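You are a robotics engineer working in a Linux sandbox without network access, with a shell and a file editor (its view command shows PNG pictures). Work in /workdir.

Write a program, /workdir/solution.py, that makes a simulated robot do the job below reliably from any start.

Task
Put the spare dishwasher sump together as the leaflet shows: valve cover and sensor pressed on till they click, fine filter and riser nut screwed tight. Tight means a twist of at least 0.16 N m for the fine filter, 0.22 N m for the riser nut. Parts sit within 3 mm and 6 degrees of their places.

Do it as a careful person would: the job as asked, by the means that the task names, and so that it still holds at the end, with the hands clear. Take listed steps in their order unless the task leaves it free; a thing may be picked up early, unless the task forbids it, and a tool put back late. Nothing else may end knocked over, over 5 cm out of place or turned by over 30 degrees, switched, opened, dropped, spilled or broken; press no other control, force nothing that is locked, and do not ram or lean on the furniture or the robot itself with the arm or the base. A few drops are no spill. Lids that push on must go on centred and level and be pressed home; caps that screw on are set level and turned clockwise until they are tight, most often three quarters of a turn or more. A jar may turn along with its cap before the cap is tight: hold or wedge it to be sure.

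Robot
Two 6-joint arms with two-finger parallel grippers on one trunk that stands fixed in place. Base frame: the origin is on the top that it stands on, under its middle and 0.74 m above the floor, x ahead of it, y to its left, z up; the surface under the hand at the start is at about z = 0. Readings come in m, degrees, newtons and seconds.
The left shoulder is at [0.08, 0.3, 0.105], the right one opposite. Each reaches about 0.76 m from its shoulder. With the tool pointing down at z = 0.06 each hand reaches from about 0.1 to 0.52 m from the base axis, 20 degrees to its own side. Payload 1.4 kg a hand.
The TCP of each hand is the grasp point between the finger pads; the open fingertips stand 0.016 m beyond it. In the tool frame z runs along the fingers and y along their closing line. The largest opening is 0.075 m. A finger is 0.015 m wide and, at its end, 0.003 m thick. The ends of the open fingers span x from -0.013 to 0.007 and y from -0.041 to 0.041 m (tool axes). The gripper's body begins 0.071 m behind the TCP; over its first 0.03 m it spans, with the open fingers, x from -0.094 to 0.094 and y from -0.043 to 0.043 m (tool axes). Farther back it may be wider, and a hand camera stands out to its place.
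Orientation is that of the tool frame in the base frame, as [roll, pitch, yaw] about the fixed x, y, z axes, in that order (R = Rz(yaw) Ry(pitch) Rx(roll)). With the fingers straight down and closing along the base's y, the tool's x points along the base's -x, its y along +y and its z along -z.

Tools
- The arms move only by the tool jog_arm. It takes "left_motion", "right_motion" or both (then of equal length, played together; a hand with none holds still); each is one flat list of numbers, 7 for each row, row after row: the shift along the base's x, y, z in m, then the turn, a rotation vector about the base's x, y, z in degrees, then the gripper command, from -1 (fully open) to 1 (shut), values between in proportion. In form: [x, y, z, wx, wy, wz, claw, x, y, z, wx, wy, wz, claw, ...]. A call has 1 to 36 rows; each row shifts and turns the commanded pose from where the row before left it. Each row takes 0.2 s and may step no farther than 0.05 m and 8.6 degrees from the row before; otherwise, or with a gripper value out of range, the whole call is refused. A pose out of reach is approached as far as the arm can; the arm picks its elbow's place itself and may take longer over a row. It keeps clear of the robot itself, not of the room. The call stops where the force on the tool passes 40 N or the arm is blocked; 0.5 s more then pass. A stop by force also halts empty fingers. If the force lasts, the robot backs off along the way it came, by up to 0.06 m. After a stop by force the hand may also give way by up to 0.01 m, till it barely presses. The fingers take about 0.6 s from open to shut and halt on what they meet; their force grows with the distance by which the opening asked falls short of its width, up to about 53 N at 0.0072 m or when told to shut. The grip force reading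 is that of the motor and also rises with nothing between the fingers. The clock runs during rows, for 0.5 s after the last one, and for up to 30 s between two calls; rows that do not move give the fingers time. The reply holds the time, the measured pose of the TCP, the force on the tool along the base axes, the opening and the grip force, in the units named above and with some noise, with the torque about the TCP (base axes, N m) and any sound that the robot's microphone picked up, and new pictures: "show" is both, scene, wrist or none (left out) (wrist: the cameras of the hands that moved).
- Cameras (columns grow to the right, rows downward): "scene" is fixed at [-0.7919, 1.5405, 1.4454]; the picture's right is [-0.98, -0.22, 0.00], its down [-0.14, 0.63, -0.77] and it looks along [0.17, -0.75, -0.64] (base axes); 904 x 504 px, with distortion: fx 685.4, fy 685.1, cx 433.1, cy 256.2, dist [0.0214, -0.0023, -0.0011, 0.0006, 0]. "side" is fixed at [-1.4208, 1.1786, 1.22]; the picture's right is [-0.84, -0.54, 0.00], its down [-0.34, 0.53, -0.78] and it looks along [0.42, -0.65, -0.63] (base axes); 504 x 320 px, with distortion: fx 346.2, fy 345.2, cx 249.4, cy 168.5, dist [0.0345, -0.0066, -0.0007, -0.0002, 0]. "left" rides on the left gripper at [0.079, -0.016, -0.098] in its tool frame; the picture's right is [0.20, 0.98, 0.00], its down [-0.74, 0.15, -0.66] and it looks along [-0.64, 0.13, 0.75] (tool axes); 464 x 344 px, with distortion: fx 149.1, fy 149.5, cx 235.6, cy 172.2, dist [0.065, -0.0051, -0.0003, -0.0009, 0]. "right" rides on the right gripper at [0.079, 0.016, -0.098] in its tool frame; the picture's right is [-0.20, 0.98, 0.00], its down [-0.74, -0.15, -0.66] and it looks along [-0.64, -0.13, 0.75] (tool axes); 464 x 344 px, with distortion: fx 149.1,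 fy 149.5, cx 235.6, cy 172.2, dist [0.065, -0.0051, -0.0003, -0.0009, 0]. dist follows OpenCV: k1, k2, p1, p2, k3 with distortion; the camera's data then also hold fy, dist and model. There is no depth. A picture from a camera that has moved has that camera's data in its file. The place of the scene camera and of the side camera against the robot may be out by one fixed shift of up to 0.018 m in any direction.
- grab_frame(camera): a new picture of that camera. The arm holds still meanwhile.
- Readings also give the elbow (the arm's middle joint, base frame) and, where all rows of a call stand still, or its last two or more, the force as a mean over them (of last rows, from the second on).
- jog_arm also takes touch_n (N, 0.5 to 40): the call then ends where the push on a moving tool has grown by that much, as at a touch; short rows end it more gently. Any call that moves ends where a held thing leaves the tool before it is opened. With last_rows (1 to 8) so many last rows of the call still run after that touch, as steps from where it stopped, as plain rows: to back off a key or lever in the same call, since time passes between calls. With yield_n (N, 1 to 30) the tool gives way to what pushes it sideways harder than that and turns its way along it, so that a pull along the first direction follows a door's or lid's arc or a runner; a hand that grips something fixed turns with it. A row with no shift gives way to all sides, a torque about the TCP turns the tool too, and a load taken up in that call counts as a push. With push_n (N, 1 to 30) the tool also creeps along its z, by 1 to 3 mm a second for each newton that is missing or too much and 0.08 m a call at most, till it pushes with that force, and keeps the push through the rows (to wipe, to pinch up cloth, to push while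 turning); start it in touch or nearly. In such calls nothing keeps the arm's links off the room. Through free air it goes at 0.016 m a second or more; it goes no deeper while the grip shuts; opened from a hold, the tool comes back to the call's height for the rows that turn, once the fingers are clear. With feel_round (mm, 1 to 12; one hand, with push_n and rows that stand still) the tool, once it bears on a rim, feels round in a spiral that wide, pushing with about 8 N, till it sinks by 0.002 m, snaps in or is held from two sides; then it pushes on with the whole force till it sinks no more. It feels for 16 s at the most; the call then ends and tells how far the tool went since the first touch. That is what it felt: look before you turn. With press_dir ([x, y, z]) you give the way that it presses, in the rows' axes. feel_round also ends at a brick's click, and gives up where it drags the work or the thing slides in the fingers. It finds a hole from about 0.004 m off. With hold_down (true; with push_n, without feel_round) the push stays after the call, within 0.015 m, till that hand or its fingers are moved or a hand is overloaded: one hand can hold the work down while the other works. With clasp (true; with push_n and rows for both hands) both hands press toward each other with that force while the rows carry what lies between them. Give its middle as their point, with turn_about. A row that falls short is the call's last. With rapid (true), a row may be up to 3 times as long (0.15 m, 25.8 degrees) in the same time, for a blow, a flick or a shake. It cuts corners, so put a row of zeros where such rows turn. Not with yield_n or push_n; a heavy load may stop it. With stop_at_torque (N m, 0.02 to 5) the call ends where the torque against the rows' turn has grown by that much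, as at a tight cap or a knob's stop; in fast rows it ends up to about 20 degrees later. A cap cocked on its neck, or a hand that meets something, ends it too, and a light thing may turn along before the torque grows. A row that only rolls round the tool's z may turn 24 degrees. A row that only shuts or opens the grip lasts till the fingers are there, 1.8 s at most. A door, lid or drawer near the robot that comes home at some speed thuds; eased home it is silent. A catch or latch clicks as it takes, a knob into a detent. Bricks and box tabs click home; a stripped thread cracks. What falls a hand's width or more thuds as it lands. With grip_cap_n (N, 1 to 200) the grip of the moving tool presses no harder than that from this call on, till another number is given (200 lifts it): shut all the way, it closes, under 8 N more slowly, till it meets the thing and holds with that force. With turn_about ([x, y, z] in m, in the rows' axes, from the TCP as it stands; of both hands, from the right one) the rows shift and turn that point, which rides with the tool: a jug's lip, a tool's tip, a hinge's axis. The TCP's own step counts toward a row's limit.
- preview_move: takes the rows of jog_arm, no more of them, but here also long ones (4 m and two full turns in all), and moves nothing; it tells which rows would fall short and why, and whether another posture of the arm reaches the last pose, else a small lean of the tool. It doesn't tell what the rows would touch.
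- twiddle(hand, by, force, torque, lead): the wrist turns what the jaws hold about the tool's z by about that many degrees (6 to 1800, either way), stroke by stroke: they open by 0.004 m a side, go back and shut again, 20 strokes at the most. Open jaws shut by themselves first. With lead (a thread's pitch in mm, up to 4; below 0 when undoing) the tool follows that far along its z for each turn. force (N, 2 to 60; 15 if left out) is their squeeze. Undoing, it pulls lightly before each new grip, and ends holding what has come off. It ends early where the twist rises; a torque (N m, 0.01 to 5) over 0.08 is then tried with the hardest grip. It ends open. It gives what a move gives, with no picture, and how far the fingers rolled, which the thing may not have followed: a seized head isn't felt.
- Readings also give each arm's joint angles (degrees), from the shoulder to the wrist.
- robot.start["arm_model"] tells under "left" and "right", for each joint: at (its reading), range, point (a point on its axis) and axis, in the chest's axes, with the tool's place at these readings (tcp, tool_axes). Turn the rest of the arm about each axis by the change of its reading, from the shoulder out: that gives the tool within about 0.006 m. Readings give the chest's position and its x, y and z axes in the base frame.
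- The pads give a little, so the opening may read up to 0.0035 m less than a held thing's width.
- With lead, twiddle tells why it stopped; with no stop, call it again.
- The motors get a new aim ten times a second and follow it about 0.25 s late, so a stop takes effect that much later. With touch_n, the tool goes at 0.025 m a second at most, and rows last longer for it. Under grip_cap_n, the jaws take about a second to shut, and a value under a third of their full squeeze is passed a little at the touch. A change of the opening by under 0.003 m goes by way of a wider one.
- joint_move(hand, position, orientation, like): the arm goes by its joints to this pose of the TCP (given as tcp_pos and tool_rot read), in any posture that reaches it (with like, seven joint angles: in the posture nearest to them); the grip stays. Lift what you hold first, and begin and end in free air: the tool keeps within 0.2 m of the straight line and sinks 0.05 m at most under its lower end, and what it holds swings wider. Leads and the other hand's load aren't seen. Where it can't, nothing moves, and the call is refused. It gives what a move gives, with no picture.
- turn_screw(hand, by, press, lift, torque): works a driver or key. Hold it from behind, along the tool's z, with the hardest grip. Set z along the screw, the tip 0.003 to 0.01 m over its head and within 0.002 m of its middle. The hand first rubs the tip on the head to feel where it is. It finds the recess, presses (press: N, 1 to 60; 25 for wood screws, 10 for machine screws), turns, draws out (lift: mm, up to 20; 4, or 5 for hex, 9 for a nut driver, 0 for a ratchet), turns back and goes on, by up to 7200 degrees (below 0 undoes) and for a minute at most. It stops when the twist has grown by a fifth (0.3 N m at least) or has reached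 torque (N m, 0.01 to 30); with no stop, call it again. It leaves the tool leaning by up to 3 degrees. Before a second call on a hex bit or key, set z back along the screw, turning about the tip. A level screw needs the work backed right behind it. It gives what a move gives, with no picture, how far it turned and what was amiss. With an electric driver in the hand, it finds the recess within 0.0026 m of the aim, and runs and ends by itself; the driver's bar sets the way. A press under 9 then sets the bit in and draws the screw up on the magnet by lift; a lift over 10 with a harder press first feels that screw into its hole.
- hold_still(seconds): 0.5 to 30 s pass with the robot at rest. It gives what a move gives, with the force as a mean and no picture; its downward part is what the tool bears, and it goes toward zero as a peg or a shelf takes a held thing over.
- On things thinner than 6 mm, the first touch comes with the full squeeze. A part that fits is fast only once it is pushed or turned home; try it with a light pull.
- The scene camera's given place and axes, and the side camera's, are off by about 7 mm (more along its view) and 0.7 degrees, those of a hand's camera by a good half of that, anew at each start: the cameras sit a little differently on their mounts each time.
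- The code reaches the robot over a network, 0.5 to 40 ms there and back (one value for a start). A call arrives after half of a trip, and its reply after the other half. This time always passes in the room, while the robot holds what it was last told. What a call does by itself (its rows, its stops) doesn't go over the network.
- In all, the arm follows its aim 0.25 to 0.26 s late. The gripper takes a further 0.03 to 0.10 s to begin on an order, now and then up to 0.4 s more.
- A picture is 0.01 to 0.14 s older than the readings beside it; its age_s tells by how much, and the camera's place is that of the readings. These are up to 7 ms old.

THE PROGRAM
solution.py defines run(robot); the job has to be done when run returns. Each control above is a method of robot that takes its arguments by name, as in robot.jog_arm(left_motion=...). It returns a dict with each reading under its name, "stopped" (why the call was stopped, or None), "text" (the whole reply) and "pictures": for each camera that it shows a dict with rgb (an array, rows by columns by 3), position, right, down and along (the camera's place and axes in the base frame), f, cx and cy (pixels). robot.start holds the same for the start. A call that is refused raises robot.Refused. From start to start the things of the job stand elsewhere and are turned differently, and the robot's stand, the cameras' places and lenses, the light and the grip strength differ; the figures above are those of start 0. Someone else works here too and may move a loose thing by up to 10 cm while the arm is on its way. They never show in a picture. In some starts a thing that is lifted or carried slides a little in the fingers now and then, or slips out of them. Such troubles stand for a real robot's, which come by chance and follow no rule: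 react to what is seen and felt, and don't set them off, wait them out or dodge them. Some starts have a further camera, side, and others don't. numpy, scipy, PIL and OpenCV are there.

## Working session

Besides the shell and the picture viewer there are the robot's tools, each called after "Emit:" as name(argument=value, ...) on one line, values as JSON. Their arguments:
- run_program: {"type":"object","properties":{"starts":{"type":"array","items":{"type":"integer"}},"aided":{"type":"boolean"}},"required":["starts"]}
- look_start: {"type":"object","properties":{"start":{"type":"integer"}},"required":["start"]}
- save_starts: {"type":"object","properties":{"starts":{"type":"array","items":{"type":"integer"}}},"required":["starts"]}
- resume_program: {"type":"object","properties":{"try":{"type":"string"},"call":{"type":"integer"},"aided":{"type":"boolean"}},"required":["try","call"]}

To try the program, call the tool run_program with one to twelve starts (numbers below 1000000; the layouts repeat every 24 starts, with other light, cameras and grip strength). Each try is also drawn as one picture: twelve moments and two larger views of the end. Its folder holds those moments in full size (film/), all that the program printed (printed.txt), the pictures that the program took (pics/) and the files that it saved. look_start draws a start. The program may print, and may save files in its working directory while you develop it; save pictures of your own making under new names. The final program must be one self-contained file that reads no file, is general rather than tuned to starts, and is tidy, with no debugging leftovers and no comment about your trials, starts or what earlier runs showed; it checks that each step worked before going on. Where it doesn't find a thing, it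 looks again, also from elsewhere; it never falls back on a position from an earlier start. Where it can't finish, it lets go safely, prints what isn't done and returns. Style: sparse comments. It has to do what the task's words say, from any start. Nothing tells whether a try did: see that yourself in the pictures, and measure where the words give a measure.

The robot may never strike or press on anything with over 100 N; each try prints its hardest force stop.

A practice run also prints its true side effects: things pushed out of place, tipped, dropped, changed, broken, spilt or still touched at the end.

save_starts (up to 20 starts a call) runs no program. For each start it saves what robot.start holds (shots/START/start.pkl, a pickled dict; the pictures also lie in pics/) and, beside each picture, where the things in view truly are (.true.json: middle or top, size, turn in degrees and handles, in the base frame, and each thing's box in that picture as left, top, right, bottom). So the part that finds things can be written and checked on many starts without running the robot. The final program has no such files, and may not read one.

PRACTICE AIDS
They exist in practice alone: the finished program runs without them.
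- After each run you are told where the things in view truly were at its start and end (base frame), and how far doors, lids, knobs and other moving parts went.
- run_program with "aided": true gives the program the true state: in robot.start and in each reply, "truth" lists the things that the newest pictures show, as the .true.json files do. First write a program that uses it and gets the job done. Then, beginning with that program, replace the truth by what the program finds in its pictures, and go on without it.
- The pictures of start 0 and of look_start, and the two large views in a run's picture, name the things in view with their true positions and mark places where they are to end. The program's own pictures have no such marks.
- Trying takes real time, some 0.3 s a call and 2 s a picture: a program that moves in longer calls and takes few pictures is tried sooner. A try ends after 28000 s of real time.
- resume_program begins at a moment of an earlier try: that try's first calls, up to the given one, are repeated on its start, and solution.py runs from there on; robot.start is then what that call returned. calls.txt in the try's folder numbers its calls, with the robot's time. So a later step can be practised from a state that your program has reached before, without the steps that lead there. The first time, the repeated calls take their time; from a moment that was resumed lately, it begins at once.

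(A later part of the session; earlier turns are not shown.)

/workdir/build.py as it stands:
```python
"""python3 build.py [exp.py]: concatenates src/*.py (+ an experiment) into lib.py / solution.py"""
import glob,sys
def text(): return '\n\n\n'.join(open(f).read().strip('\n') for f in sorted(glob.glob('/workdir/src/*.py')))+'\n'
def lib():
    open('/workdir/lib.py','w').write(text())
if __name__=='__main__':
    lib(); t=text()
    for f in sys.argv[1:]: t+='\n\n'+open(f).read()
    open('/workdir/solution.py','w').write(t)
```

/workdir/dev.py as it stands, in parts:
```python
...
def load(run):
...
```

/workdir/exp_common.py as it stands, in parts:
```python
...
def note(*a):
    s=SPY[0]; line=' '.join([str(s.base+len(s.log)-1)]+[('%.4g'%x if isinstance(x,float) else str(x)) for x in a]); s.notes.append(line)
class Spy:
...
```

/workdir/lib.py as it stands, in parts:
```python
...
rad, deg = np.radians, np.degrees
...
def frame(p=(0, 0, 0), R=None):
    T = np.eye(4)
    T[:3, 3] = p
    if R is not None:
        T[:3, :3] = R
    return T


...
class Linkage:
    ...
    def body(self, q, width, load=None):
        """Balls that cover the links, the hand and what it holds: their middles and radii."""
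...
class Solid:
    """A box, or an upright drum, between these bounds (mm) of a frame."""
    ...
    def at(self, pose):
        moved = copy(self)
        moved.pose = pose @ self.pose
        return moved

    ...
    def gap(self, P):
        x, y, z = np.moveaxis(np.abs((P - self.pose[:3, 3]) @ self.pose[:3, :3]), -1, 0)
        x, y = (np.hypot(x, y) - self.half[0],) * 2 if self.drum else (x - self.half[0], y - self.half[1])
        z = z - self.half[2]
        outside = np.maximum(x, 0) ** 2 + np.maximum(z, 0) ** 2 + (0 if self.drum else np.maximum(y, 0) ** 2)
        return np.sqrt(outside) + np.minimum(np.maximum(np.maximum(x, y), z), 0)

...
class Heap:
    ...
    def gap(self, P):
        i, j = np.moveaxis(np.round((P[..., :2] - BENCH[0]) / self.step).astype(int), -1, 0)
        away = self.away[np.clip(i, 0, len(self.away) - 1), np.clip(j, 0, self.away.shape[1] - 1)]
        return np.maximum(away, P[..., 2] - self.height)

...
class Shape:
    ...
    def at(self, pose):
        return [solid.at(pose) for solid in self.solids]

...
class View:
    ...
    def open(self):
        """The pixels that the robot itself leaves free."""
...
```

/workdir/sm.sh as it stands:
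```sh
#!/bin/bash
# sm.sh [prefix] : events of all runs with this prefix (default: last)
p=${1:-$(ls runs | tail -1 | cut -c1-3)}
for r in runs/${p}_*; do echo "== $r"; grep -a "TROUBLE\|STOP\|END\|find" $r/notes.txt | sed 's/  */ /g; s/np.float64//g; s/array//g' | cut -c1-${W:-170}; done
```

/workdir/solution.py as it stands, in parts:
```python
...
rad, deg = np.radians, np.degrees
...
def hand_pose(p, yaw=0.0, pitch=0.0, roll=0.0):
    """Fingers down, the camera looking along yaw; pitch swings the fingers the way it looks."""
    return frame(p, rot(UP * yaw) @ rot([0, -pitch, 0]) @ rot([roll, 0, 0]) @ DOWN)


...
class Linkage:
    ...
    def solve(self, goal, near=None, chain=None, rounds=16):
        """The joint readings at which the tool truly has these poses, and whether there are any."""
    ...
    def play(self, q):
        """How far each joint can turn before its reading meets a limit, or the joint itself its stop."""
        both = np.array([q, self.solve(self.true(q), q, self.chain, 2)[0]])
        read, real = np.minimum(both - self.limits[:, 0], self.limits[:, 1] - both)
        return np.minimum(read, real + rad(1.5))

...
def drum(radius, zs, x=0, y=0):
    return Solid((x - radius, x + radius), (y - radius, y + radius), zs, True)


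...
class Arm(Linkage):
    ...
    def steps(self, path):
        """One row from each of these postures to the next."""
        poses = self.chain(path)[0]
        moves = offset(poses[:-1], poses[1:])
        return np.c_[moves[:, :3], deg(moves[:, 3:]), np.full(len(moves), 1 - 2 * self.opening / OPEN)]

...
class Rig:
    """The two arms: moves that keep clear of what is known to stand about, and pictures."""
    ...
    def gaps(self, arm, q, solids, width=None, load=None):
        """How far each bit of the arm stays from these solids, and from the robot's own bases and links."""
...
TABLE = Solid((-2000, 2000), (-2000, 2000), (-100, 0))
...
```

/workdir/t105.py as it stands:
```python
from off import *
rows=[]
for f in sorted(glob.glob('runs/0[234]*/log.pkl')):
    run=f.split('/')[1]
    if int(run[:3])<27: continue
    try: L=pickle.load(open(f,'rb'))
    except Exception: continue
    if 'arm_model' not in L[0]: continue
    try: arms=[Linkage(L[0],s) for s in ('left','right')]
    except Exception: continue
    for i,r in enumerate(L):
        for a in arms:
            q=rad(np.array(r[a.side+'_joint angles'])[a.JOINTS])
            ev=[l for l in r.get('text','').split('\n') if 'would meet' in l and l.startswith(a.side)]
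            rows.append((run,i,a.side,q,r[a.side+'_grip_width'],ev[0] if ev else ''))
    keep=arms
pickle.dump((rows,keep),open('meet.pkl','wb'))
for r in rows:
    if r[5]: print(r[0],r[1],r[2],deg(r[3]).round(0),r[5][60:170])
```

Emit:
run_program(starts=[216,217,218,219,220,221,222,223,225,230,232,236], aided=true)

```text
start 216: the program ran to its end; ended at 694 s after 403 calls; force stops 0; side effects: none; picture: runs/042_start216/film.png
truly, at the start (base frame, m): spare sump unit middle [0.319, 0.159, 0.041], turned -91.0 degrees; riser seal middle [0.207, 0.387, 0.016], turned -81.0 degrees; sieve plate middle [0.227, 0.458, 0.025], turned 161.0 degrees; coarse strainer middle [0.376, -0.162, 0.029], turned 140.0 degrees; valve cover middle [0.31, -0.104, 0.012], turned 136.0 degrees; fine filter middle [0.303, -0.259, 0.034], turned -104.0 degrees; riser nut middle [0.281, -0.165, 0.013], turned 38.0 degrees; red tea towel middle [0.35, -0.327, 0.02], its own corners [[0.226, -0.326, 0.001], [0.316, -0.373, 0.001], [0.474, -0.258, 0.001], [0.396, -0.364, 0.02]], 19% lying open; blue parts tray middle [0.284, 0.399, 0.008], turned -81.0 degrees; beige parts tray middle [0.309, -0.091, 0.007], turned -88.0 degrees; sump leaflet middle [0.61, 0.17, 0.133], turned -91.0 degrees; green glass cloth middle [0.303, 0.647, 0.022], its own corners [[0.358, 0.699, 0.007], [0.318, 0.6, 0.001], [0.367, 0.617, 0.032], [0.238, 0.773, 0.001]], 25% lying open; drain pump motor middle [0.361, 0.156, -0.271], turned -90.0 degrees; spares tray middle [0.361, 0.316, -0.306], turned -90.0 degrees; beige narrow tray middle [0.311, -0.184, -0.305], turned -90.0 degrees; spray disc middle [0.241, -0.184, -0.302], turned -90.0 degrees
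truly, at the end (base frame, m): spare sump unit middle [0.319, 0.159, 0.041], turned -91.0 degrees; riser seal middle [0.32, 0.111, 0.057], turned 48.0 degrees; sieve plate middle [0.301, 0.159, 0.072], turned -91.0 degrees; coarse strainer middle [0.303, 0.202, 0.077], turned 88.0 degrees; fine filter middle [0.302, 0.202, 0.048], turned -165.0 degrees; riser nut middle [0.32, 0.111, 0.073], turned 26.0 degrees; blue parts tray middle [0.284, 0.399, 0.008], turned -81.0 degrees; red tea towel middle [0.35, -0.327, 0.02], its own corners [[0.226, -0.326, 0.001], [0.316, -0.373, 0.001], [0.474, -0.258, 0.001], [0.396, -0.364, 0.02]], 19% lying open; green glass cloth middle [0.303, 0.647, 0.022], its own corners [[0.358, 0.699, 0.007], [0.318, 0.6, 0.001], [0.367, 0.617, 0.032], [0.238, 0.773, 0.001]], 25% lying open; beige parts tray middle [0.309, -0.091, 0.007], turned -88.0 degrees
The sump is assembled.

start 217: the program ran to its end; ended at 699 s after 419 calls; force stops 0; side effects: none; picture: runs/042_start217/film.png
truly, at the start (base frame, m): spare sump unit middle [0.262, 0.201, 0.041], turned -87.0 degrees; valve ball middle [0.178, -0.099, 0.012], turned -173.0 degrees; riser seal middle [0.159, 0.431, 0.016], turned -87.0 degrees; sieve plate middle [0.266, 0.436, 0.026], turned -87.0 degrees; coarse strainer middle [0.095, 0.103, 0.025], turned -132.0 degrees; valve cover middle [0.074, -0.159, 0.008], turned -21.0 degrees; water sensor middle [0.105, -0.101, 0.01], turned 176.0 degrees; fine filter middle [0.403, -0.168, 0.034], turned -110.0 degrees; riser nut middle [0.216, -0.067, 0.013], turned -144.0 degrees; red tea towel middle [0.315, -0.288, 0.021], its own corners [[0.189, -0.292, 0.001], [0.281, -0.338, 0.001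], [0.454, -0.237, 0.001], [0.345, -0.334, 0.023]], 19% lying open; sump leaflet middle [0.55, 0.191, 0.133], turned -90.0 degrees; beige parts tray middle [0.266, -0.044, 0.007], turned -90.0 degrees; blue parts tray middle [0.236, 0.435, 0.008], turned -87.0 degrees; green glass cloth middle [0.268, 0.682, 0.022], its own corners [[0.322, 0.734, 0.007], [0.283, 0.636, 0.001], [0.331, 0.653, 0.032], [0.203, 0.808, 0.001]], 25% lying open; drain pump motor middle [0.325, 0.191, -0.271], turned -90.0 degrees; spares tray middle [0.325, 0.351, -0.306], turned -90.0 degrees
truly, at the end (base frame, m): spare sump unit middle [0.262, 0.201, 0.041], turned -87.0 degrees; sieve plate middle [0.244, 0.2, 0.072], turned -87.0 degrees; coarse strainer middle [0.243, 0.241, 0.077], turned 91.0 degrees; fine filter middle [0.242, 0.242, 0.048], turned 45.0 degrees; riser nut middle [0.266, 0.153, 0.073], turned -144.0 degrees; red tea towel middle [0.315, -0.288, 0.021], its own corners [[0.189, -0.292, 0.001], [0.281, -0.338, 0.001], [0.454, -0.237, 0.001], [0.345, -0.334, 0.023]], 19% lying open; blue parts tray middle [0.236, 0.435, 0.008], turned -87.0 degrees; beige parts tray middle [0.266, -0.044, 0.007], turned -90.0 degrees; green glass cloth middle [0.268, 0.682, 0.022], its own corners [[0.322, 0.734, 0.007], [0.283, 0.636, 0.001], [0.331, 0.653, 0.032], [0.203, 0.808, 0.001]], 25% lying open; sump leaflet middle [0.55, 0.191, 0.133], turned -90.0 degrees
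The sump is assembled.

start 218: the program ran to its end; ended at 743 s after 430 calls; force stops 0; side effects: none; picture: runs/042_start218/film.png
truly, at the start (base frame, m): spare sump unit middle [0.295, 0.152, 0.041], turned -95.0 degrees; valve ball middle [0.442, -0.138, 0.008], turned 137.0 degrees; riser seal middle [0.195, 0.398, 0.016], turned -90.0 degrees; sieve plate middle [0.32, 0.49, 0.025], turned -146.0 degrees; coarse strainer middle [0.351, -0.259, 0.025], turned -27.0 degrees; valve cover middle [0.151, -0.032, 0.008], turned -59.0 degrees; water sensor middle [0.243, -0.035, 0.014], turned 90.0 degrees; fine filter middle [0.363, -0.027, 0.038], turned -90.0 degrees; riser nut middle [0.101, -0.131, 0.009], turned -39.0 degrees; red tea towel middle [0.348, -0.327, 0.024], its own corners [[0.224, -0.326, 0.001], [0.316, -0.374, 0.001], [0.489, -0.275, 0.001], [0.394, -0.366, 0.005]], 18% lying open; blue parts tray middle [0.273, 0.398, 0.008], turned -90.0 degrees; beige parts tray middle [0.301, -0.079, 0.007], turned -90.0 degrees; sump leaflet middle [0.586, 0.156, 0.133], turned -90.0 degrees; green glass cloth middle [0.303, 0.647, 0.022], its own corners [[0.358, 0.699, 0.007], [0.318, 0.6, 0.001], [0.367, 0.617, 0.032], [0.238, 0.773, 0.001]], 25% lying open; spares tray middle [0.361, 0.316, -0.306], turned -90.0 degrees; beige narrow tray middle [0.311, -0.184, -0.305], turned -90.0 degrees
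truly, at the end (base frame, m): spare sump unit middle [0.296, 0.152, 0.041], turned -95.0 degrees; sieve plate middle [0.279, 0.153, 0.072], turned -95.0 degrees; coarse strainer middle [0.282, 0.195, 0.077], turned 85.0 degrees; fine filter middle [0.282, 0.196, 0.048], turned -84.0 degrees; riser nut middle [0.294, 0.104, 0.073], turned 1.0 degrees; blue parts tray middle [0.273, 0.398, 0.008], turned -90.0 degrees; red tea towel middle [0.347, -0.324, 0.021], its own corners [[0.222, -0.327, 0.001], [0.316, -0.374, 0.001], [0.49, -0.276, 0.001], [0.401, -0.369, 0.009]], 18% lying open; green glass cloth middle [0.303, 0.647, 0.022], its own corners [[0.358, 0.699, 0.007], [0.318, 0.6, 0.001], [0.367, 0.617, 0.032], [0.238, 0.773, 0.001]], 25% lying open; beige parts tray middle [0.301, -0.079, 0.007], turned -90.0 degrees; sump leaflet middle [0.586, 0.156, 0.133], turned -90.0 degrees
The sump is assembled.

start 219: the program ran to its end; ended at 800 s after 458 calls; force stops 0; side effects: none; picture: runs/042_start219/film.png
truly, at the start (base frame, m): spare sump unit middle [0.3, 0.156, 0.041], turned -87.0 degrees; riser seal middle [0.223, 0.39, 0.016], turned -90.0 degrees; sieve plate middle [0.389, 0.45, 0.025], turned -70.0 degrees; coarse strainer middle [0.438, -0.086, 0.025], turned -138.0 degrees; valve cover middle [0.256, -0.154, 0.012], turned -170.0 degrees; water sensor middle [0.417, -0.246, 0.01], turned -166.0 degrees; fine filter middle [0.363, -0.027, 0.038], turned -90.0 degrees; riser nut middle [0.078, -0.121, 0.009], turned -123.0 degrees; red tea towel middle [0.35, -0.323, 0.021], its own corners [[0.225, -0.327, 0.001], [0.316, -0.373, 0.001], [0.49, -0.273, 0.001], [0.38, -0.37, 0.023]], 19% lying open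; blue parts tray middle [0.301, 0.39, 0.008], turned -90.0 degrees; beige parts tray middle [0.301, -0.079, 0.007], turned -90.0 degrees; sump leaflet middle [0.586, 0.156, 0.133], turned -90.0 degrees; green glass cloth middle [0.303, 0.647, 0.022], its own corners [[0.358, 0.699, 0.007], [0.318, 0.6, 0.001], [0.367, 0.617, 0.032], [0.238, 0.773, 0.001]], 25% lying open; spares tray middle [0.361, 0.316, -0.306], turned -90.0 degrees; beige narrow tray middle [0.311, -0.184, -0.305], turned -90.0 degrees
truly, at the end (base frame, m): spare sump unit middle [0.3, 0.156, 0.041], turned -87.0 degrees; sieve plate middle [0.283, 0.154, 0.072], turned -86.0 degrees; coarse strainer middle [0.28, 0.197, 0.077], turned -86.0 degrees; fine filter middle [0.28, 0.197, 0.048], turned -140.0 degrees; riser nut middle [0.305, 0.108, 0.073], turned -52.0 degrees; blue parts tray middle [0.301, 0.391, 0.008], turned -90.0 degrees; red tea towel middle [0.35, -0.323, 0.021], its own corners [[0.225, -0.327, 0.001], [0.316, -0.373, 0.001], [0.49, -0.273, 0.001], [0.38, -0.37, 0.023]], 19% lying open; green glass cloth middle [0.303, 0.647, 0.022], its own corners [[0.358, 0.699, 0.007], [0.318, 0.6, 0.001], [0.367, 0.617, 0.032], [0.238, 0.773, 0.001]], 25% lying open; beige parts tray middle [0.301, -0.079, 0.007], turned -90.0 degrees
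The sump is assembled.

start 220: the program ran to its end; ended at 1006 s after 531 calls; force stops 0; side effects: none; picture: runs/042_start220/film.png
truly, at the start (base frame, m): spare sump unit middle [0.287, 0.192, 0.041], turned -87.0 degrees; riser seal middle [0.194, 0.434, 0.016], turned -82.0 degrees; sieve plate middle [0.383, 0.496, 0.024], turned -140.0 degrees; coarse strainer middle [0.397, -0.183, 0.025], turned -150.0 degrees; fine filter middle [0.273, -0.096, 0.038], turned -131.0 degrees; riser nut middle [0.404, -0.045, 0.009], turned 154.0 degrees; red tea towel middle [0.315, -0.288, 0.021], its own corners [[0.189, -0.292, 0.001], [0.281, -0.338, 0.001], [0.454, -0.237, 0.001], [0.345, -0.334, 0.023]], 19% lying open; sump leaflet middle [0.55, 0.191, 0.133], turned -90.0 degrees; blue parts tray middle [0.271, 0.446, 0.008], turned -82.0 degrees; beige parts tray middle [0.266, -0.044, 0.007], turned -90.0 degrees; green glass cloth middle [0.268, 0.682, 0.022], its own corners [[0.322, 0.734, 0.007], [0.283, 0.636, 0.001], [0.331, 0.653, 0.032], [0.203, 0.808, 0.001]], 25% lying open; drain pump motor middle [0.325, 0.191, -0.271], turned -90.0 degrees; spares tray middle [0.325, 0.351, -0.306], turned -90.0 degrees; beige narrow tray middle [0.275, -0.149, -0.305], turned -90.0 degrees; spray disc middle [0.205, -0.149, -0.302], turned -90.0 degrees
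truly, at the end (base frame, m): spare sump unit middle [0.288, 0.192, 0.041], turned -87.0 degrees; sieve plate middle [0.269, 0.19, 0.072], turned -87.0 degrees; coarse strainer middle [0.268, 0.234, 0.077], turned 93.0 degrees; fine filter middle [0.268, 0.233, 0.048], turned 30.0 degrees; riser nut middle [0.292, 0.144, 0.073], turned -116.0 degrees; red tea towel middle [0.315, -0.288, 0.021], its own corners [[0.189, -0.292, 0.001], [0.281, -0.338, 0.001], [0.454, -0.237, 0.001], [0.345, -0.334, 0.023]], 19% lying open; blue parts tray middle [0.271, 0.446, 0.008], turned -82.0 degrees; green glass cloth middle [0.268, 0.682, 0.022], its own corners [[0.322, 0.734, 0.007], [0.283, 0.636, 0.001], [0.331, 0.653, 0.032], [0.203, 0.808, 0.001]], 25% lying open; beige parts tray middle [0.266, -0.044, 0.007], turned -90.0 degrees; sump leaflet middle [0.55, 0.191, 0.133], turned -90.0 degrees
The sump is assembled.

start 221: the program ran to its end; ended at 796 s after 496 calls; force stops 0; side effects: none; picture: runs/042_start221/film.png
truly, at the start (base frame, m): spare sump unit middle [0.313, 0.155, 0.041], turned -86.0 degrees; valve ball middle [0.442, -0.06, 0.008], turned -93.0 degrees; riser seal middle [0.204, 0.382, 0.016], turned -86.0 degrees; sieve plate middle [0.311, 0.39, 0.026], turned -86.0 degrees; coarse strainer middle [0.101, 0.038, 0.025], turned 145.0 degrees; valve cover middle [0.413, -0.229, 0.008], turned -144.0 degrees; water sensor middle [0.04, -0.132, 0.01], turned 134.0 degrees; fine filter middle [0.244, -0.111, 0.038], turned -56.0 degrees; red tea towel middle [0.35, -0.323, 0.021], its own corners [[0.225, -0.327, 0.001], [0.316, -0.373, 0.001], [0.49, -0.273, 0.001], [0.38, -0.37, 0.023]], 19% lying open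; blue parts tray middle [0.281, 0.388, 0.008], turned -86.0 degrees; beige parts tray middle [0.305, -0.086, 0.007], turned -97.0 degrees; sump leaflet middle [0.599, 0.165, 0.133], turned -93.0 degrees; green glass cloth middle [0.303, 0.647, 0.022], its own corners [[0.358, 0.699, 0.007], [0.318, 0.6, 0.001], [0.367, 0.617, 0.032], [0.238, 0.773, 0.001]], 25% lying open; beige narrow tray middle [0.311, -0.184, -0.305], turned -90.0 degrees
truly, at the end (base frame, m): spare sump unit middle [0.314, 0.155, 0.041], turned -86.0 degrees; riser seal middle [0.319, 0.107, 0.057], turned 173.0 degrees; sieve plate middle [0.296, 0.153, 0.072], turned -86.0 degrees; coarse strainer middle [0.293, 0.196, 0.077], turned 94.0 degrees; fine filter middle [0.293, 0.196, 0.048], turned 127.0 degrees; riser nut middle [0.319, 0.107, 0.073], turned 171.0 degrees; blue parts tray middle [0.281, 0.389, 0.008], turned -86.0 degrees; red tea towel middle [0.35, -0.323, 0.021], its own corners [[0.225, -0.327, 0.001], [0.316, -0.373, 0.001], [0.49, -0.273, 0.001], [0.38, -0.37, 0.023]], 19% lying open; green glass cloth middle [0.303, 0.647, 0.022], its own corners [[0.358, 0.699, 0.007], [0.318, 0.6, 0.001], [0.367, 0.617, 0.032], [0.238, 0.773, 0.001]], 25% lying open; beige parts tray middle [0.305, -0.086, 0.007], turned -97.0 degrees; sump leaflet middle [0.599, 0.165, 0.133], turned -93.0 degrees
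The sump is assembled.

start 222: the program ran to its end; ended at 720 s after 406 calls; force stops 0; side effects: none; picture: runs/042_start222/film.png
truly, at the start (base frame, m): spare sump unit middle [0.295, -0.202, 0.041], turned -87.0 degrees; valve ball middle [0.096, -0.554, 0.008], turned 93.0 degrees; riser seal middle [0.223, 0.037, 0.016], turned -90.0 degrees; sieve plate middle [0.169, 0.111, 0.021], turned 63.0 degrees; coarse strainer middle [0.313, -0.582, 0.025], turned 27.0 degrees; valve cover middle [0.389, -0.615, 0.008], turned -107.0 degrees; water sensor middle [0.332, -0.445, 0.014], turned -37.0 degrees; fine filter middle [0.363, -0.381, 0.038], turned -90.0 degrees; riser nut middle [0.142, -0.429, 0.009], turned 138.0 degrees; green glass cloth middle [0.303, 0.293, 0.022], its own corners [[0.358, 0.345, 0.007], [0.318, 0.247, 0.001], [0.367, 0.264, 0.032], [0.238, 0.419, 0.001]], 25% lying open; beige parts tray middle [0.301, -0.433, 0.007], turned -90.0 degrees; blue parts tray middle [0.301, 0.037, 0.008], turned -90.0 degrees; red tea towel middle [0.35, -0.677, 0.021], its own corners [[0.225, -0.681, 0.001], [0.316, -0.727, 0.001], [0.49, -0.626, 0.001], [0.38, -0.723, 0.023]], 19% lying open
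truly, at the end (base frame, m): spare sump unit middle [0.295, -0.202, 0.041], turned -87.0 degrees; riser seal middle [0.299, -0.25, 0.057], turned -125.0 degrees; sieve plate middle [0.277, -0.204, 0.072], turned -87.0 degrees; coarse strainer middle [0.275, -0.161, 0.077], turned -89.0 degrees; valve cover middle [0.25, -0.216, 0.051], turned 148.0 degrees; water sensor middle [0.25, -0.262, 0.051], turned 160.0 degrees; fine filter middle [0.275, -0.161, 0.048], turned -43.0 degrees; riser nut middle [0.299, -0.25, 0.073], turned -175.0 degrees; green glass cloth middle [0.303, 0.293, 0.022], its own corners [[0.358, 0.345, 0.007], [0.318, 0.247, 0.001], [0.367, 0.264, 0.032], [0.238, 0.419, 0.001]], 25% lying open; beige parts tray middle [0.301, -0.433, 0.007], turned -90.0 degrees; blue parts tray middle [0.301, 0.036, 0.008], turned -90.0 degrees; red tea towel middle [0.35, -0.677, 0.021], its own corners [[0.225, -0.681, 0.001], [0.316, -0.727, 0.001], [0.49, -0.626, 0.001], [0.38, -0.723, 0.023]], 19% lying open; sump leaflet middle [0.586, -0.198, 0.133], turned -90.0 degrees
The sump is assembled.

start 223: the program ran to its end; ended at 829 s after 470 calls; force stops 0; side effects: none; picture: runs/042_start223/film.png
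truly, at the start (base frame, m): spare sump unit middle [0.321, 0.152, 0.041], turned -87.0 degrees; riser seal middle [0.223, 0.39, 0.016], turned -90.0 degrees; sieve plate middle [0.301, 0.476, 0.025], turned -139.0 degrees; coarse strainer middle [0.394, -0.257, 0.025], turned 163.0 degrees; valve cover middle [0.429, -0.18, 0.008], turned 110.0 degrees; water sensor middle [0.171, 0.05, 0.01], turned 62.0 degrees; fine filter middle [0.296, -0.098, 0.038], turned -27.0 degrees; riser nut middle [0.293, -0.239, 0.009], turned -28.0 degrees; red tea towel middle [0.349, -0.324, 0.021], its own corners [[0.224, -0.327, 0.001], [0.316, -0.373, 0.001], [0.489, -0.273, 0.001], [0.376, -0.37, 0.022]], 19% lying open; blue parts tray middle [0.301, 0.39, 0.008], turned -90.0 degrees; beige parts tray middle [0.301, -0.079, 0.007], turned -90.0 degrees; sump leaflet middle [0.586, 0.156, 0.133], turned -90.0 degrees; green glass cloth middle [0.303, 0.647, 0.022], its own corners [[0.358, 0.699, 0.007], [0.318, 0.6, 0.001], [0.367, 0.617, 0.032], [0.238, 0.773, 0.001]], 25% lying open
truly, at the end (base frame, m): spare sump unit middle [0.321, 0.152, 0.041], turned -87.0 degrees; riser seal middle [0.326, 0.104, 0.057], turned 101.0 degrees; sieve plate middle [0.303, 0.151, 0.072], turned -87.0 degrees; coarse strainer middle [0.301, 0.193, 0.077], turned -87.0 degrees; valve cover middle [0.276, 0.138, 0.051], turned 172.0 degrees; fine filter middle [0.301, 0.193, 0.048], turned 174.0 degrees; riser nut middle [0.325, 0.104, 0.073], turned -78.0 degrees; blue parts tray middle [0.301, 0.39, 0.008], turned -90.0 degrees; red tea towel middle [0.349, -0.323, 0.021], its own corners [[0.224, -0.327, 0.001], [0.316, -0.373, 0.001], [0.49, -0.273, 0.001], [0.376, -0.37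, 0.023]], 19% lying open; green glass cloth middle [0.303, 0.647, 0.022], its own corners [[0.358, 0.699, 0.006], [0.318, 0.6, 0.001], [0.367, 0.617, 0.032], [0.238, 0.773, 0.001]], 25% lying open; beige parts tray middle [0.301, -0.079, 0.007], turned -90.0 degrees
The sump is assembled.

start 225: the program ran to its end; ended at 927 s after 525 calls; force stops 0; side effects: none; picture: runs/042_start225/film.png
truly, at the start (base frame, m): spare sump unit middle [0.352, 0.191, 0.041], turned -90.0 degrees; valve ball middle [0.2, 0.089, 0.008], turned -28.0 degrees; riser seal middle [0.259, 0.426, 0.016], turned -90.0 degrees; sieve plate middle [0.305, 0.5, 0.026], turned -40.0 degrees; coarse strainer middle [0.344, -0.097, 0.029], turned 139.0 degrees; valve cover middle [0.382, -0.024, 0.012], turned 175.0 degrees; water sensor middle [0.182, -0.042, 0.01], turned 100.0 degrees; fine filter middle [0.338, -0.228, 0.034], turned -94.0 degrees; riser nut middle [0.165, -0.126, 0.009], turned 30.0 degrees; red tea towel middle [0.387, -0.291, 0.023], its own corners [[0.265, -0.292, 0.001], [0.341, -0.338, 0.001], [0.504, -0.224, 0.001], [0.426, -0.343, 0.012]], 18% lying open; blue parts tray middle [0.337, 0.426, 0.008], turned -90.0 degrees; beige parts tray middle [0.337, -0.044, 0.007], turned -90.0 degrees; sump leaflet middle [0.621, 0.191, 0.133], turned -90.0 degrees; green glass cloth middle [0.339, 0.682, 0.022], its own corners [[0.393, 0.734, 0.007], [0.354, 0.636, 0.001], [0.402, 0.653, 0.032], [0.273, 0.808, 0.001]], 25% lying open
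truly, at the end (base frame, m): spare sump unit middle [0.352, 0.191, 0.041], turned -90.0 degrees; riser seal middle [0.354, 0.143, 0.057], turned 140.0 degrees; sieve plate middle [0.334, 0.191, 0.072], turned -90.0 degrees; coarse strainer middle [0.334, 0.232, 0.077], turned 89.0 degrees; valve cover middle [0.306, 0.179, 0.051], turned 99.0 degrees; fine filter middle [0.334, 0.233, 0.048], turned 174.0 degrees; riser nut middle [0.354, 0.143, 0.073], turned -124.0 degrees; blue parts tray middle [0.337, 0.426, 0.008], turned -90.0 degrees; red tea towel middle [0.387, -0.291, 0.023], its own corners [[0.265, -0.292, 0.001], [0.341, -0.338, 0.001], [0.504, -0.224, 0.001], [0.426, -0.343, 0.012]], 18% lying open; green glass cloth middle [0.339, 0.682, 0.022], its own corners [[0.393, 0.734, 0.007], [0.354, 0.636, 0.001], [0.402, 0.653, 0.032], [0.273, 0.808, 0.001]], 25% lying open; beige parts tray middle [0.337, -0.044, 0.007], turned -90.0 degrees
fine filter: it does not go in
The sump is assembled.

start 230: the program ran to its end; ended at 1014 s after 547 calls; force stops 0; side effects: none; picture: runs/042_start230/film.png
truly, at the start (base frame, m): spare sump unit middle [0.323, 0.159, 0.041], turned -95.0 degrees; valve ball middle [0.421, -0.111, 0.008], turned 7.0 degrees; riser seal middle [0.2, 0.375, 0.016], turned -78.0 degrees; sieve plate middle [0.363, 0.466, 0.025], turned -151.0 degrees; coarse strainer middle [0.109, 0.006, 0.025], turned -92.0 degrees; valve cover middle [0.436, -0.206, 0.008], turned 169.0 degrees; water sensor middle [0.442, -0.032, 0.008], turned 88.0 degrees; fine filter middle [0.165, -0.106, 0.034], turned -57.0 degrees; riser nut middle [0.305, -0.251, 0.009], turned -63.0 degrees; red tea towel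 middle [0.35, -0.323, 0.021], its own corners [[0.224, -0.327, 0.001], [0.316, -0.373, 0.001], [0.482, -0.266, 0.001], [0.378, -0.37, 0.025]], 19% lying open; blue parts tray middle [0.277, 0.392, 0.008], turned -78.0 degrees; beige parts tray middle [0.301, -0.079, 0.007], turned -90.0 degrees; sump leaflet middle [0.604, 0.172, 0.133], turned -93.0 degrees; green glass cloth middle [0.303, 0.647, 0.022], its own corners [[0.358, 0.699, 0.007], [0.318, 0.6, 0.001], [0.367, 0.617, 0.032], [0.238, 0.773, 0.001]], 25% lying open; drain pump motor middle [0.361, 0.156, -0.271], turned -90.0 degrees; spares tray middle [0.361, 0.316, -0.306], turned -90.0 degrees
truly, at the end (base frame, m): spare sump unit middle [0.323, 0.159, 0.041], turned -95.0 degrees; sieve plate middle [0.306, 0.159, 0.072], turned -95.0 degrees; coarse strainer middle [0.309, 0.202, 0.077], turned 84.0 degrees; fine filter middle [0.309, 0.202, 0.048], turned -23.0 degrees; riser nut middle [0.321, 0.111, 0.073], turned -14.0 degrees; blue parts tray middle [0.277, 0.392, 0.008], turned -78.0 degrees; red tea towel middle [0.35, -0.323, 0.021], its own corners [[0.224, -0.327, 0.001], [0.316, -0.373, 0.001], [0.482, -0.266, 0.001], [0.378, -0.37, 0.025]], 19% lying open; green glass cloth middle [0.303, 0.647, 0.022], its own corners [[0.358, 0.699, 0.007], [0.318, 0.6, 0.001], [0.367, 0.617, 0.032], [0.238, 0.773, 0.001]], 25% lying open; beige parts tray middle [0.301, -0.079, 0.007], turned -90.0 degrees
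fine filter: it does not go in
The sump is assembled.

start 232: the program ran to its end; ended at 809 s after 304 calls; force stops 0; side effects: none; picture: runs/042_start232/film.png
truly, at the start (base frame, m): spare sump unit middle [0.352, 0.191, 0.041], turned -90.0 degrees; valve ball middle [0.221, 0.088, 0.008], turned -79.0 degrees; riser seal middle [0.259, 0.426, 0.016], turned -90.0 degrees; sieve plate middle [0.367, 0.426, 0.026], turned -90.0 degrees; coarse strainer middle [0.305, -0.192, 0.025], turned -73.0 degrees; valve cover middle [0.47, -0.048, 0.008], turned 141.0 degrees; water sensor middle [0.251, -0.122, 0.012], turned -88.0 degrees; fine filter middle [0.333, -0.104, 0.038], turned 34.0 degrees; riser nut middle [0.131, 0.046, 0.009], turned -41.0 degrees; red tea towel middle [0.386, -0.288, 0.021], its own corners [[0.26, -0.292, 0.001], [0.351, -0.338, 0.001], [0.525, -0.237, 0.001], [0.416, -0.334, 0.023]], 19% lying open; blue parts tray middle [0.337, 0.426, 0.008], turned -90.0 degrees; beige parts tray middle [0.339, -0.062, 0.007], turned -90.0 degrees; sump leaflet middle [0.621, 0.191, 0.133], turned -90.0 degrees; green glass cloth middle [0.339, 0.682, 0.022], its own corners [[0.393, 0.734, 0.007], [0.354, 0.636, 0.001], [0.402, 0.653, 0.032], [0.273, 0.808, 0.001]], 25% lying open; beige narrow tray middle [0.346, -0.149, -0.305], turned -90.0 degrees
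truly, at the end (base frame, m): spare sump unit middle [0.352, 0.191, 0.041], turned -90.0 degrees; riser seal middle [0.354, 0.143, 0.057], turned 144.0 degrees; sieve plate middle [0.366, 0.426, 0.026], turned -90.0 degrees; coarse strainer middle [0.305, -0.192, 0.025], turned -73.0 degrees; valve cover middle [0.47, -0.048, 0.008], turned 141.0 degrees; water sensor middle [0.117, -0.061, 0.008], turned -30.0 degrees; fine filter middle [0.333, -0.104, 0.038], turned 34.0 degrees; riser nut middle [0.132, 0.049, 0.009], turned -44.0 degrees; blue parts tray middle [0.336, 0.426, 0.008], turned -90.0 degrees; red tea towel middle [0.386, -0.288, 0.021], its own corners [[0.26, -0.292, 0.001], [0.351, -0.338, 0.001], [0.525, -0.237, 0.001], [0.416, -0.334, 0.023]], 19% lying open; green glass cloth middle [0.339, 0.682, 0.022], its own corners [[0.393, 0.734, 0.007], [0.354, 0.636, 0.001], [0.402, 0.653, 0.032], [0.273, 0.808, 0.001]], 25% lying open; beige parts tray middle [0.339, -0.062, 0.007], turned -90.0 degrees
water sensor: an arm cannot go that way
water sensor: an arm cannot go that way
water sensor: an arm cannot go that way
water sensor: an arm cannot go that way
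water sensor: an arm cannot go that way
water sensor: an arm cannot go that way
water sensor: an arm cannot go that way
water sensor: an arm cannot go that way
water sensor: an arm cannot go that way
Stopped: the water sensor could not be fitted
Not done: water sensor, valve cover, sieve plate, riser nut, fine filter, coarse strainer

start 236: the program ran to its end; ended at 809 s after 468 calls; force stops 0; side effects: none; picture: runs/042_start236/film.png
truly, at the start (base frame, m): spare sump unit middle [0.32, 0.166, 0.041], turned -83.0 degrees; riser seal middle [0.198, 0.388, 0.016], turned -83.0 degrees; sieve plate middle [0.305, 0.401, 0.026], turned -83.0 degrees; coarse strainer middle [0.437, -0.197, 0.025], turned -169.0 degrees; valve cover middle [0.076, 0.062, 0.008], turned -45.0 degrees; water sensor middle [0.292, -0.149, 0.012], turned 0.0 degrees; fine filter middle [0.371, -0.078, 0.038], turned 132.0 degrees; riser nut middle [0.131, -0.061, 0.009], turned 147.0 degrees; red tea towel middle [0.35, -0.323, 0.021], its own corners [[0.225, -0.327, 0.001], [0.316, -0.373, 0.001], [0.49, -0.273, 0.001], [0.38, -0.37, 0.023]], 19% lying open; blue parts tray middle [0.275, 0.397, 0.008], turned -83.0 degrees; beige parts tray middle [0.301, -0.079, 0.007], turned -90.0 degrees; sump leaflet middle [0.586, 0.156, 0.133], turned -90.0 degrees; green glass cloth middle [0.303, 0.647, 0.022], its own corners [[0.358, 0.699, 0.007], [0.318, 0.6, 0.001], [0.367, 0.617, 0.032], [0.238, 0.773, 0.001]], 25% lying open; spares tray middle [0.361, 0.316, -0.306], turned -90.0 degrees; beige narrow tray middle [0.311, -0.184, -0.305], turned -90.0 degrees; spray disc middle [0.241, -0.184, -0.302], turned -90.0 degrees
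truly, at the end (base frame, m): spare sump unit middle [0.32, 0.167, 0.041], turned -83.0 degrees; sieve plate middle [0.301, 0.164, 0.072], turned -83.0 degrees; coarse strainer middle [0.297, 0.206, 0.077], turned 98.0 degrees; fine filter middle [0.297, 0.206, 0.048], turned -80.0 degrees; riser nut middle [0.328, 0.119, 0.073], turned -169.0 degrees; blue parts tray middle [0.275, 0.397, 0.008], turned -83.0 degrees; red tea towel middle [0.35, -0.323, 0.021], its own corners [[0.225, -0.327, 0.001], [0.316, -0.373, 0.001], [0.49, -0.273, 0.001], [0.38, -0.37, 0.023]], 19% lying open; green glass cloth middle [0.303, 0.647, 0.022], its own corners [[0.358, 0.699, 0.007], [0.318, 0.6, 0.001], [0.367, 0.617, 0.032], [0.238, 0.773, 0.001]], 25% lying open; beige parts tray middle [0.301, -0.079, 0.007], turned -90.0 degrees; sump leaflet middle [0.586, 0.156, 0.133], turned -90.0 degrees
The sump is assembled.
```

```bash
cd /workdir && W=130 ./sm.sh 042 | grep -v find_sump | grep -v "^[0-9]* END" | cut -c1-110 | head -70; sed -i 's/^for r in rows:/for r in []:/' t105.py && python3 t105.py && cat > t106.py <<'E'
from off import *
rows,arms=pickle.load(open('meet.pkl','rb')); np.set_printoptions(precision=0,suppress=True,linewidth=190)
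A={a.side:a for a in arms}
for run,i,side,q,w,ev in rows:
    if 'body' in ev and run.startswith('042'): print(run,i,side,deg(q),w,ev[ev.index('short'):])
E
python3 t106.py
```

```text
== runs/042_start216
== runs/042_start217
== runs/042_start218
== runs/042_start219
== runs/042_start220
119 find water sensor (([261.2, 0.4, 12.2]), (85.78750552709582))
177 find water sensor (([260.4, -1.6, 12.1]), (87.38894294619766))
200 find water sensor (([220.5, -39.5, 13.5]), (0.00038759819063745267))
314 find riser nut (([ 455.7, -112.1, 9. ]), (0.00010088266861949941))
== runs/042_start221
== runs/042_start222
== runs/042_start223
== runs/042_start225
127 find water sensor (([160.3, 0.4, 8.1]), (86.36921921430029))
153 find water sensor (([161.4, 1.3, 9.5]), (0.0014630208005198886))
408 TROUBLE fine filter it does not go in
== runs/042_start230
122 find water sensor (([161.3, 61.1, 8.1]), (87.86588062748193))
149 find water sensor (([120. , 82.1, 9.5]), (0.00047062679867202845))
431 TROUBLE fine filter it does not go in
== runs/042_start232
111 find water sensor (([118.4, 21.3, 8. ]), (88.87727867108211))
131 find water sensor (([121.6, -17.5, 8.3]), (92.52245164052327))
157 find water sensor (([119.4, -61.1, 8.2]), (84.65429362377382))
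162 TROUBLE water sensor an arm cannot go that way
175 find water sensor (([119.8, -61.1, 8.2]), (83.6131533439775))
182 TROUBLE water sensor an arm cannot go that way
195 find water sensor (([119.6, -61.1, 8.2]), (84.32800940181411))
199 TROUBLE water sensor an arm cannot go that way
212 find water sensor (([119.5, -61. , 8.2]), (85.12162421055068))
216 TROUBLE water sensor an arm cannot go that way
229 find water sensor (([119.2, -60.9, 8. ]), (89.30359372491137))
233 TROUBLE water sensor an arm cannot go that way
246 find water sensor (([119.2, -61. , 8.2]), (86.12635587105898))
250 TROUBLE water sensor an arm cannot go that way
263 find water sensor (([119.5, -60.9, 8.1]), (87.59750483328442))
267 TROUBLE water sensor an arm cannot go that way
280 find water sensor (([119.6, -60.9, 8.2]), (85.06263217968754))
284 TROUBLE water sensor an arm cannot go that way
297 find water sensor (([119.6, -61. , 8.2]), (85.0359386375433))
303 TROUBLE water sensor an arm cannot go that way
== runs/042_start236
132 find water sensor (([139.6, 80.7, 9.5]), (0.0002733049330075223))
042_start232 162 right [ 82. -31. 153.  22. 103.  19.] 0.0278 short by 0.007 m and 0.0 degrees)
042_start232 182 right [ 82. -28. 154.  20. 103.  20.] 0.0278 short by 0.004 m and 0.0 degrees)
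042_start232 199 right [ 82. -31. 153.  23. 102.  18.] 0.0278 short by 0.005 m and 0.0 degrees)
042_start232 216 right [ 82. -33. 153.  23. 102.  16.] 0.0278 short by 0.009 m and 0.0 degrees)
042_start232 233 right [ 82. -34. 154.  22. 103.  18.] 0.0278 short by 0.01 m and 0.0 degrees)
042_start232 250 right [ 83. -33. 154.  22. 104.  19.] 0.0278 short by 0.006 m and 0.0 degrees)
042_start232 267 right [ 82. -35. 153.  23. 104.  18.] 0.0278 short by 0.004 m and 0.0 degrees)
042_start232 284 right [ 82. -32. 153.  22. 103.  19.] 0.0278 short by 0.004 m and 0.0 degrees)
042_start232 303 right [ 82. -31. 154.  21. 103.  20.] 0.0278 short by 0.006 m and 0.0 degrees)
```

```bash
cd /workdir && cat > t106.py <<'E'
from off import *
rows,arms=pickle.load(open('meet.pkl','rb')); np.set_printoptions(precision=0,suppress=True,linewidth=190)
for a in arms:
    R=[r for r in rows if r[2]==a.side and not (r[0]=='028_start68' and r[1]>160)]
    q=np.array([r[3] for r in R]); ev=np.array(['body' in r[5] for r in R])
    m,r=a.body(q,0.03)
    plates=[Solid((20,100),(-105,105),(0,8)).at(frame(b.foot*[0,1,0])) for b in arms]
    g=1000*(gap(plates,m[:,10:25])-r[10:25]); gm=g.min(1)
    print(a.side,a.foot); seen=set()
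    for k in np.argsort(gm):
        key=(R[k][0],ev[k],R[k][1]//20)
        if gm[k]<52 and key not in seen:
            seen.add(key); j=g[k].argmin(); print('EV' if ev[k] else '  ',R[k][0],R[k][1],round(gm[k]),j,1000*(m[k,10+j]-a.foot),deg(q[k]))
E
python3 t106.py | head -50
```

```text
left [0. 0. 0.]
   027_start62 137 10 1 [ -32. -127.   32.] [117. -12. 157.  30. 130. -94.]
   028_start68 132 14 1 [  -2. -129.   35.] [ 112.  -14.  160.   25.  137. -103.]
   042_start230 139 23 1 [ -31. -128.   46.] [112. -18. 156.  32. 121. -99.]
   042_start236 122 25 1 [  -0. -129.   48.] [ 105.  -20.  158.   29.  126. -109.]
   040_start206 141 25 1 [ -31. -130.   48.] [ 112.  -17.  155.   33.  121. -100.]
   040_start206 139 25 1 [ -29. -129.   48.] [ 112.  -18.  155.   33.  121. -100.]
   033_start110 181 32 13 [ -18. -158.   39.] [ 80. -27. 157.  10. 111.  28.]
   041_start212 109 33 3 [ 57. -79.  60.] [ 39. -35. 161.  39.  63. 115.]
   034_start155 575 33 3 [  80. -136.   30.] [ 43.  -6. 156.  19.  44. 107.]
EV 028_start68 156 33 13 [ -3. -92.  71.] [ 76. -41. 155.  29. 100.  10.]
   034_start158 152 34 13 [ -20. -161.   39.] [ 81. -26. 157.  10. 112.  30.]
   033_start110 179 34 13 [ -18. -160.   41.] [ 80. -27. 157.  10. 111.  28.]
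   034_start158 160 35 3 [  81. -106.   47.] [ 39. -15. 155.  32.  52. 102.]
   042_start236 119 35 1 [  -2. -127.   60.] [ 106.  -23.  156.   34.  126. -108.]
   028_start68 158 38 13 [ -3. -91.  76.] [ 76. -42. 154.  30. 100.  10.]
   028_start68 160 38 13 [ -3. -91.  76.] [ 76. -42. 154.  30. 100.  10.]
   034_start158 493 45 1 [   1. -138.   66.] [ 89. -12. 146.  50. 116. -78.]
   041_start212 130 47 13 [  12. -144.   74.] [ 74. -16. 143.  24.  97.  10.]
   042_start230 140 49 1 [ -30. -127.   75.] [ 112.  -23.  151.   42.  121. -100.]
   034_start158 500 49 13 [ 109. -125.   41.] [ 53. -23. 150.  24.  42. -56.]
right [ 0. -0.  0.]
EV 042_start232 182 19 13 [-27. 123.  54.] [ 82. -28. 154.  20. 103.  20.]
   042_start232 181 19 13 [-26. 123.  54.] [ 82. -28. 154.  20. 103.  20.]
EV 042_start232 303 24 13 [-26. 122.  59.] [ 82. -31. 154.  21. 103.  20.]
   034_start152 196 25 13 [ 17. 153.  35.] [ 76. -20. 155.   0.  90.   2.]
   042_start232 302 26 13 [-26. 122.  61.] [ 82. -31. 154.  21. 103.  19.]
   042_start232 161 27 13 [-25. 121.  62.] [ 82. -31. 153.  22. 103.  19.]
EV 042_start232 162 27 13 [-25. 122.  62.] [ 82. -31. 153.  22. 103.  19.]
   041_start208 252 27 13 [-21. 125.  61.] [ 80. -24. 151.  22. 100.  18.]
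EV 042_start232 250 27 13 [-25. 121.  63.] [ 83. -33. 154.  22. 104.  19.]
EV 042_start232 284 29 13 [-25. 121.  64.] [ 82. -32. 153.  22. 103.  19.]
EV 041_start208 197 29 13 [-21. 121.  65.] [ 81. -29. 152.  23. 101.  17.]
   041_start208 196 29 13 [-21. 121.  65.] [ 81. -30. 152.  23. 101.  17.]
EV 042_start232 233 30 13 [-24. 119.  66.] [ 82. -34. 154.  22. 103.  18.]
EV 041_start208 214 31 13 [-21. 120.  67.] [ 81. -32. 153.  23. 102.  17.]
EV 041_start208 179 32 13 [-19. 119.  68.] [ 81. -35. 154.  22. 103.  16.]
EV 041_start208 231 32 13 [-23. 119.  69.] [ 82. -36. 154.  23. 104.  17.]
EV 042_start232 267 32 13 [-23. 119.  69.] [ 82. -35. 153.  23. 104.  18.]
EV 042_start232 216 32 13 [-22. 118.  69.] [ 82. -33. 153.  23. 102.  16.]
   033_start116 111 36 13 [ 42. 162.  41.] [ 72. -17. 151.   0.  75. -10.]
   041_start208 230 37 13 [-22. 119.  74.] [ 82. -36. 153.  24. 104.  17.]
   033_start124 194 38 13 [ 41. 166.  37.] [ 65. -18. 153.   1. 101.  14.]
   042_start232 266 39 13 [-23. 120.  76.] [ 82. -35. 152.  25. 104.  18.]
   042_start232 232 40 13 [-23. 119.  76.] [ 82. -34. 152.  25. 103.  18.]
   041_start208 178 40 13 [-17. 120.  76.] [ 81. -36. 152.  24. 102.  16.]
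   042_start232 249 41 13 [-24. 120.  77.] [ 82. -34. 151.  26. 104.  19.]
   041_start208 212 42 13 [-19. 123.  78.] [ 80. -32. 150.  25. 101.  16.]
   042_start232 215 44 13 [-22. 119.  81.] [ 82. -34. 150.  26. 102.  17.]
   042_start232 283 44 13 [-25. 123.  80.] [ 82. -33. 150.  26. 103.  19.]
```

```bash
cd /workdir && cat build.py && cat > exp_guard.py <<'E'
def run(robot):
    import pickle
    S=Rig(robot); rng=np.random.default_rng(int(1e4*abs(robot.start['right_tcp_pos'][1]))); out=[]
    for arm in S.arms:
        n=0
        while n<330:
            N=400
            r=np.c_[rng.uniform(0.0,0.25,N),arm.sign*rng.uniform(-0.1,0.3,N),rng.uniform(0.02,0.13,N)]
            goals=np.array([hand_pose(p,rng.uniform(-np.pi,np.pi),rad(rng.uniform(-65,65))) for p in r])
            q,found=arm.solve(goals); found&=arm.play(q).min(-1)>rad(3)
            q=q[found]; g=S.gaps(arm,q,S.furniture+[TABLE],0.03); keep=g.min(-1)>-0.004
            m,rr=arm.body(q,0.03); near=(gap(S.furniture+[drum(68,(0,150)).at(frame(a.foot)) for a in S.arms],m[:,5:25])-rr[5:25]).min(-1)
            for x in q[keep&(near<0.04)]:
                path=np.linspace(arm.q,x,11); rows=arm.steps(path); rows[:,6]=0.2
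                try: t=robot.preview_move(**{arm.side+'_motion':rows.ravel().tolist()})['text']
                except robot.Refused as e: t='REFUSED '+str(e)
                out.append((arm.side,x,t)); n+=1
                if n>=330: break
    pickle.dump((robot.start,out),open('guard.pkl','wb'))
    print(len(out),sum('would meet' in t for _,_,t in out)); print([t for _,_,t in out if 'would meet' in t][:2]); print(out[0][2])
E
python3 build.py exp_common.py exp_guard.py && sed -i 's/^    s=SPY\[0\]; line=/    return\n    s=SPY[0]; line=/' solution.py && python3 -m py_compile solution.py
```

```text
"""python3 build.py [exp.py]: concatenates src/*.py (+ an experiment) into lib.py / solution.py"""
import glob,sys
def text(): return '\n\n\n'.join(open(f).read().strip('\n') for f in sorted(glob.glob('/workdir/src/*.py')))+'\n'
def lib():
    open('/workdir/lib.py','w').write(text())
if __name__=='__main__':
    lib(); t=text()
    for f in sys.argv[1:]: t+='\n\n'+open(f).read()
    open('/workdir/solution.py','w').write(t)
```

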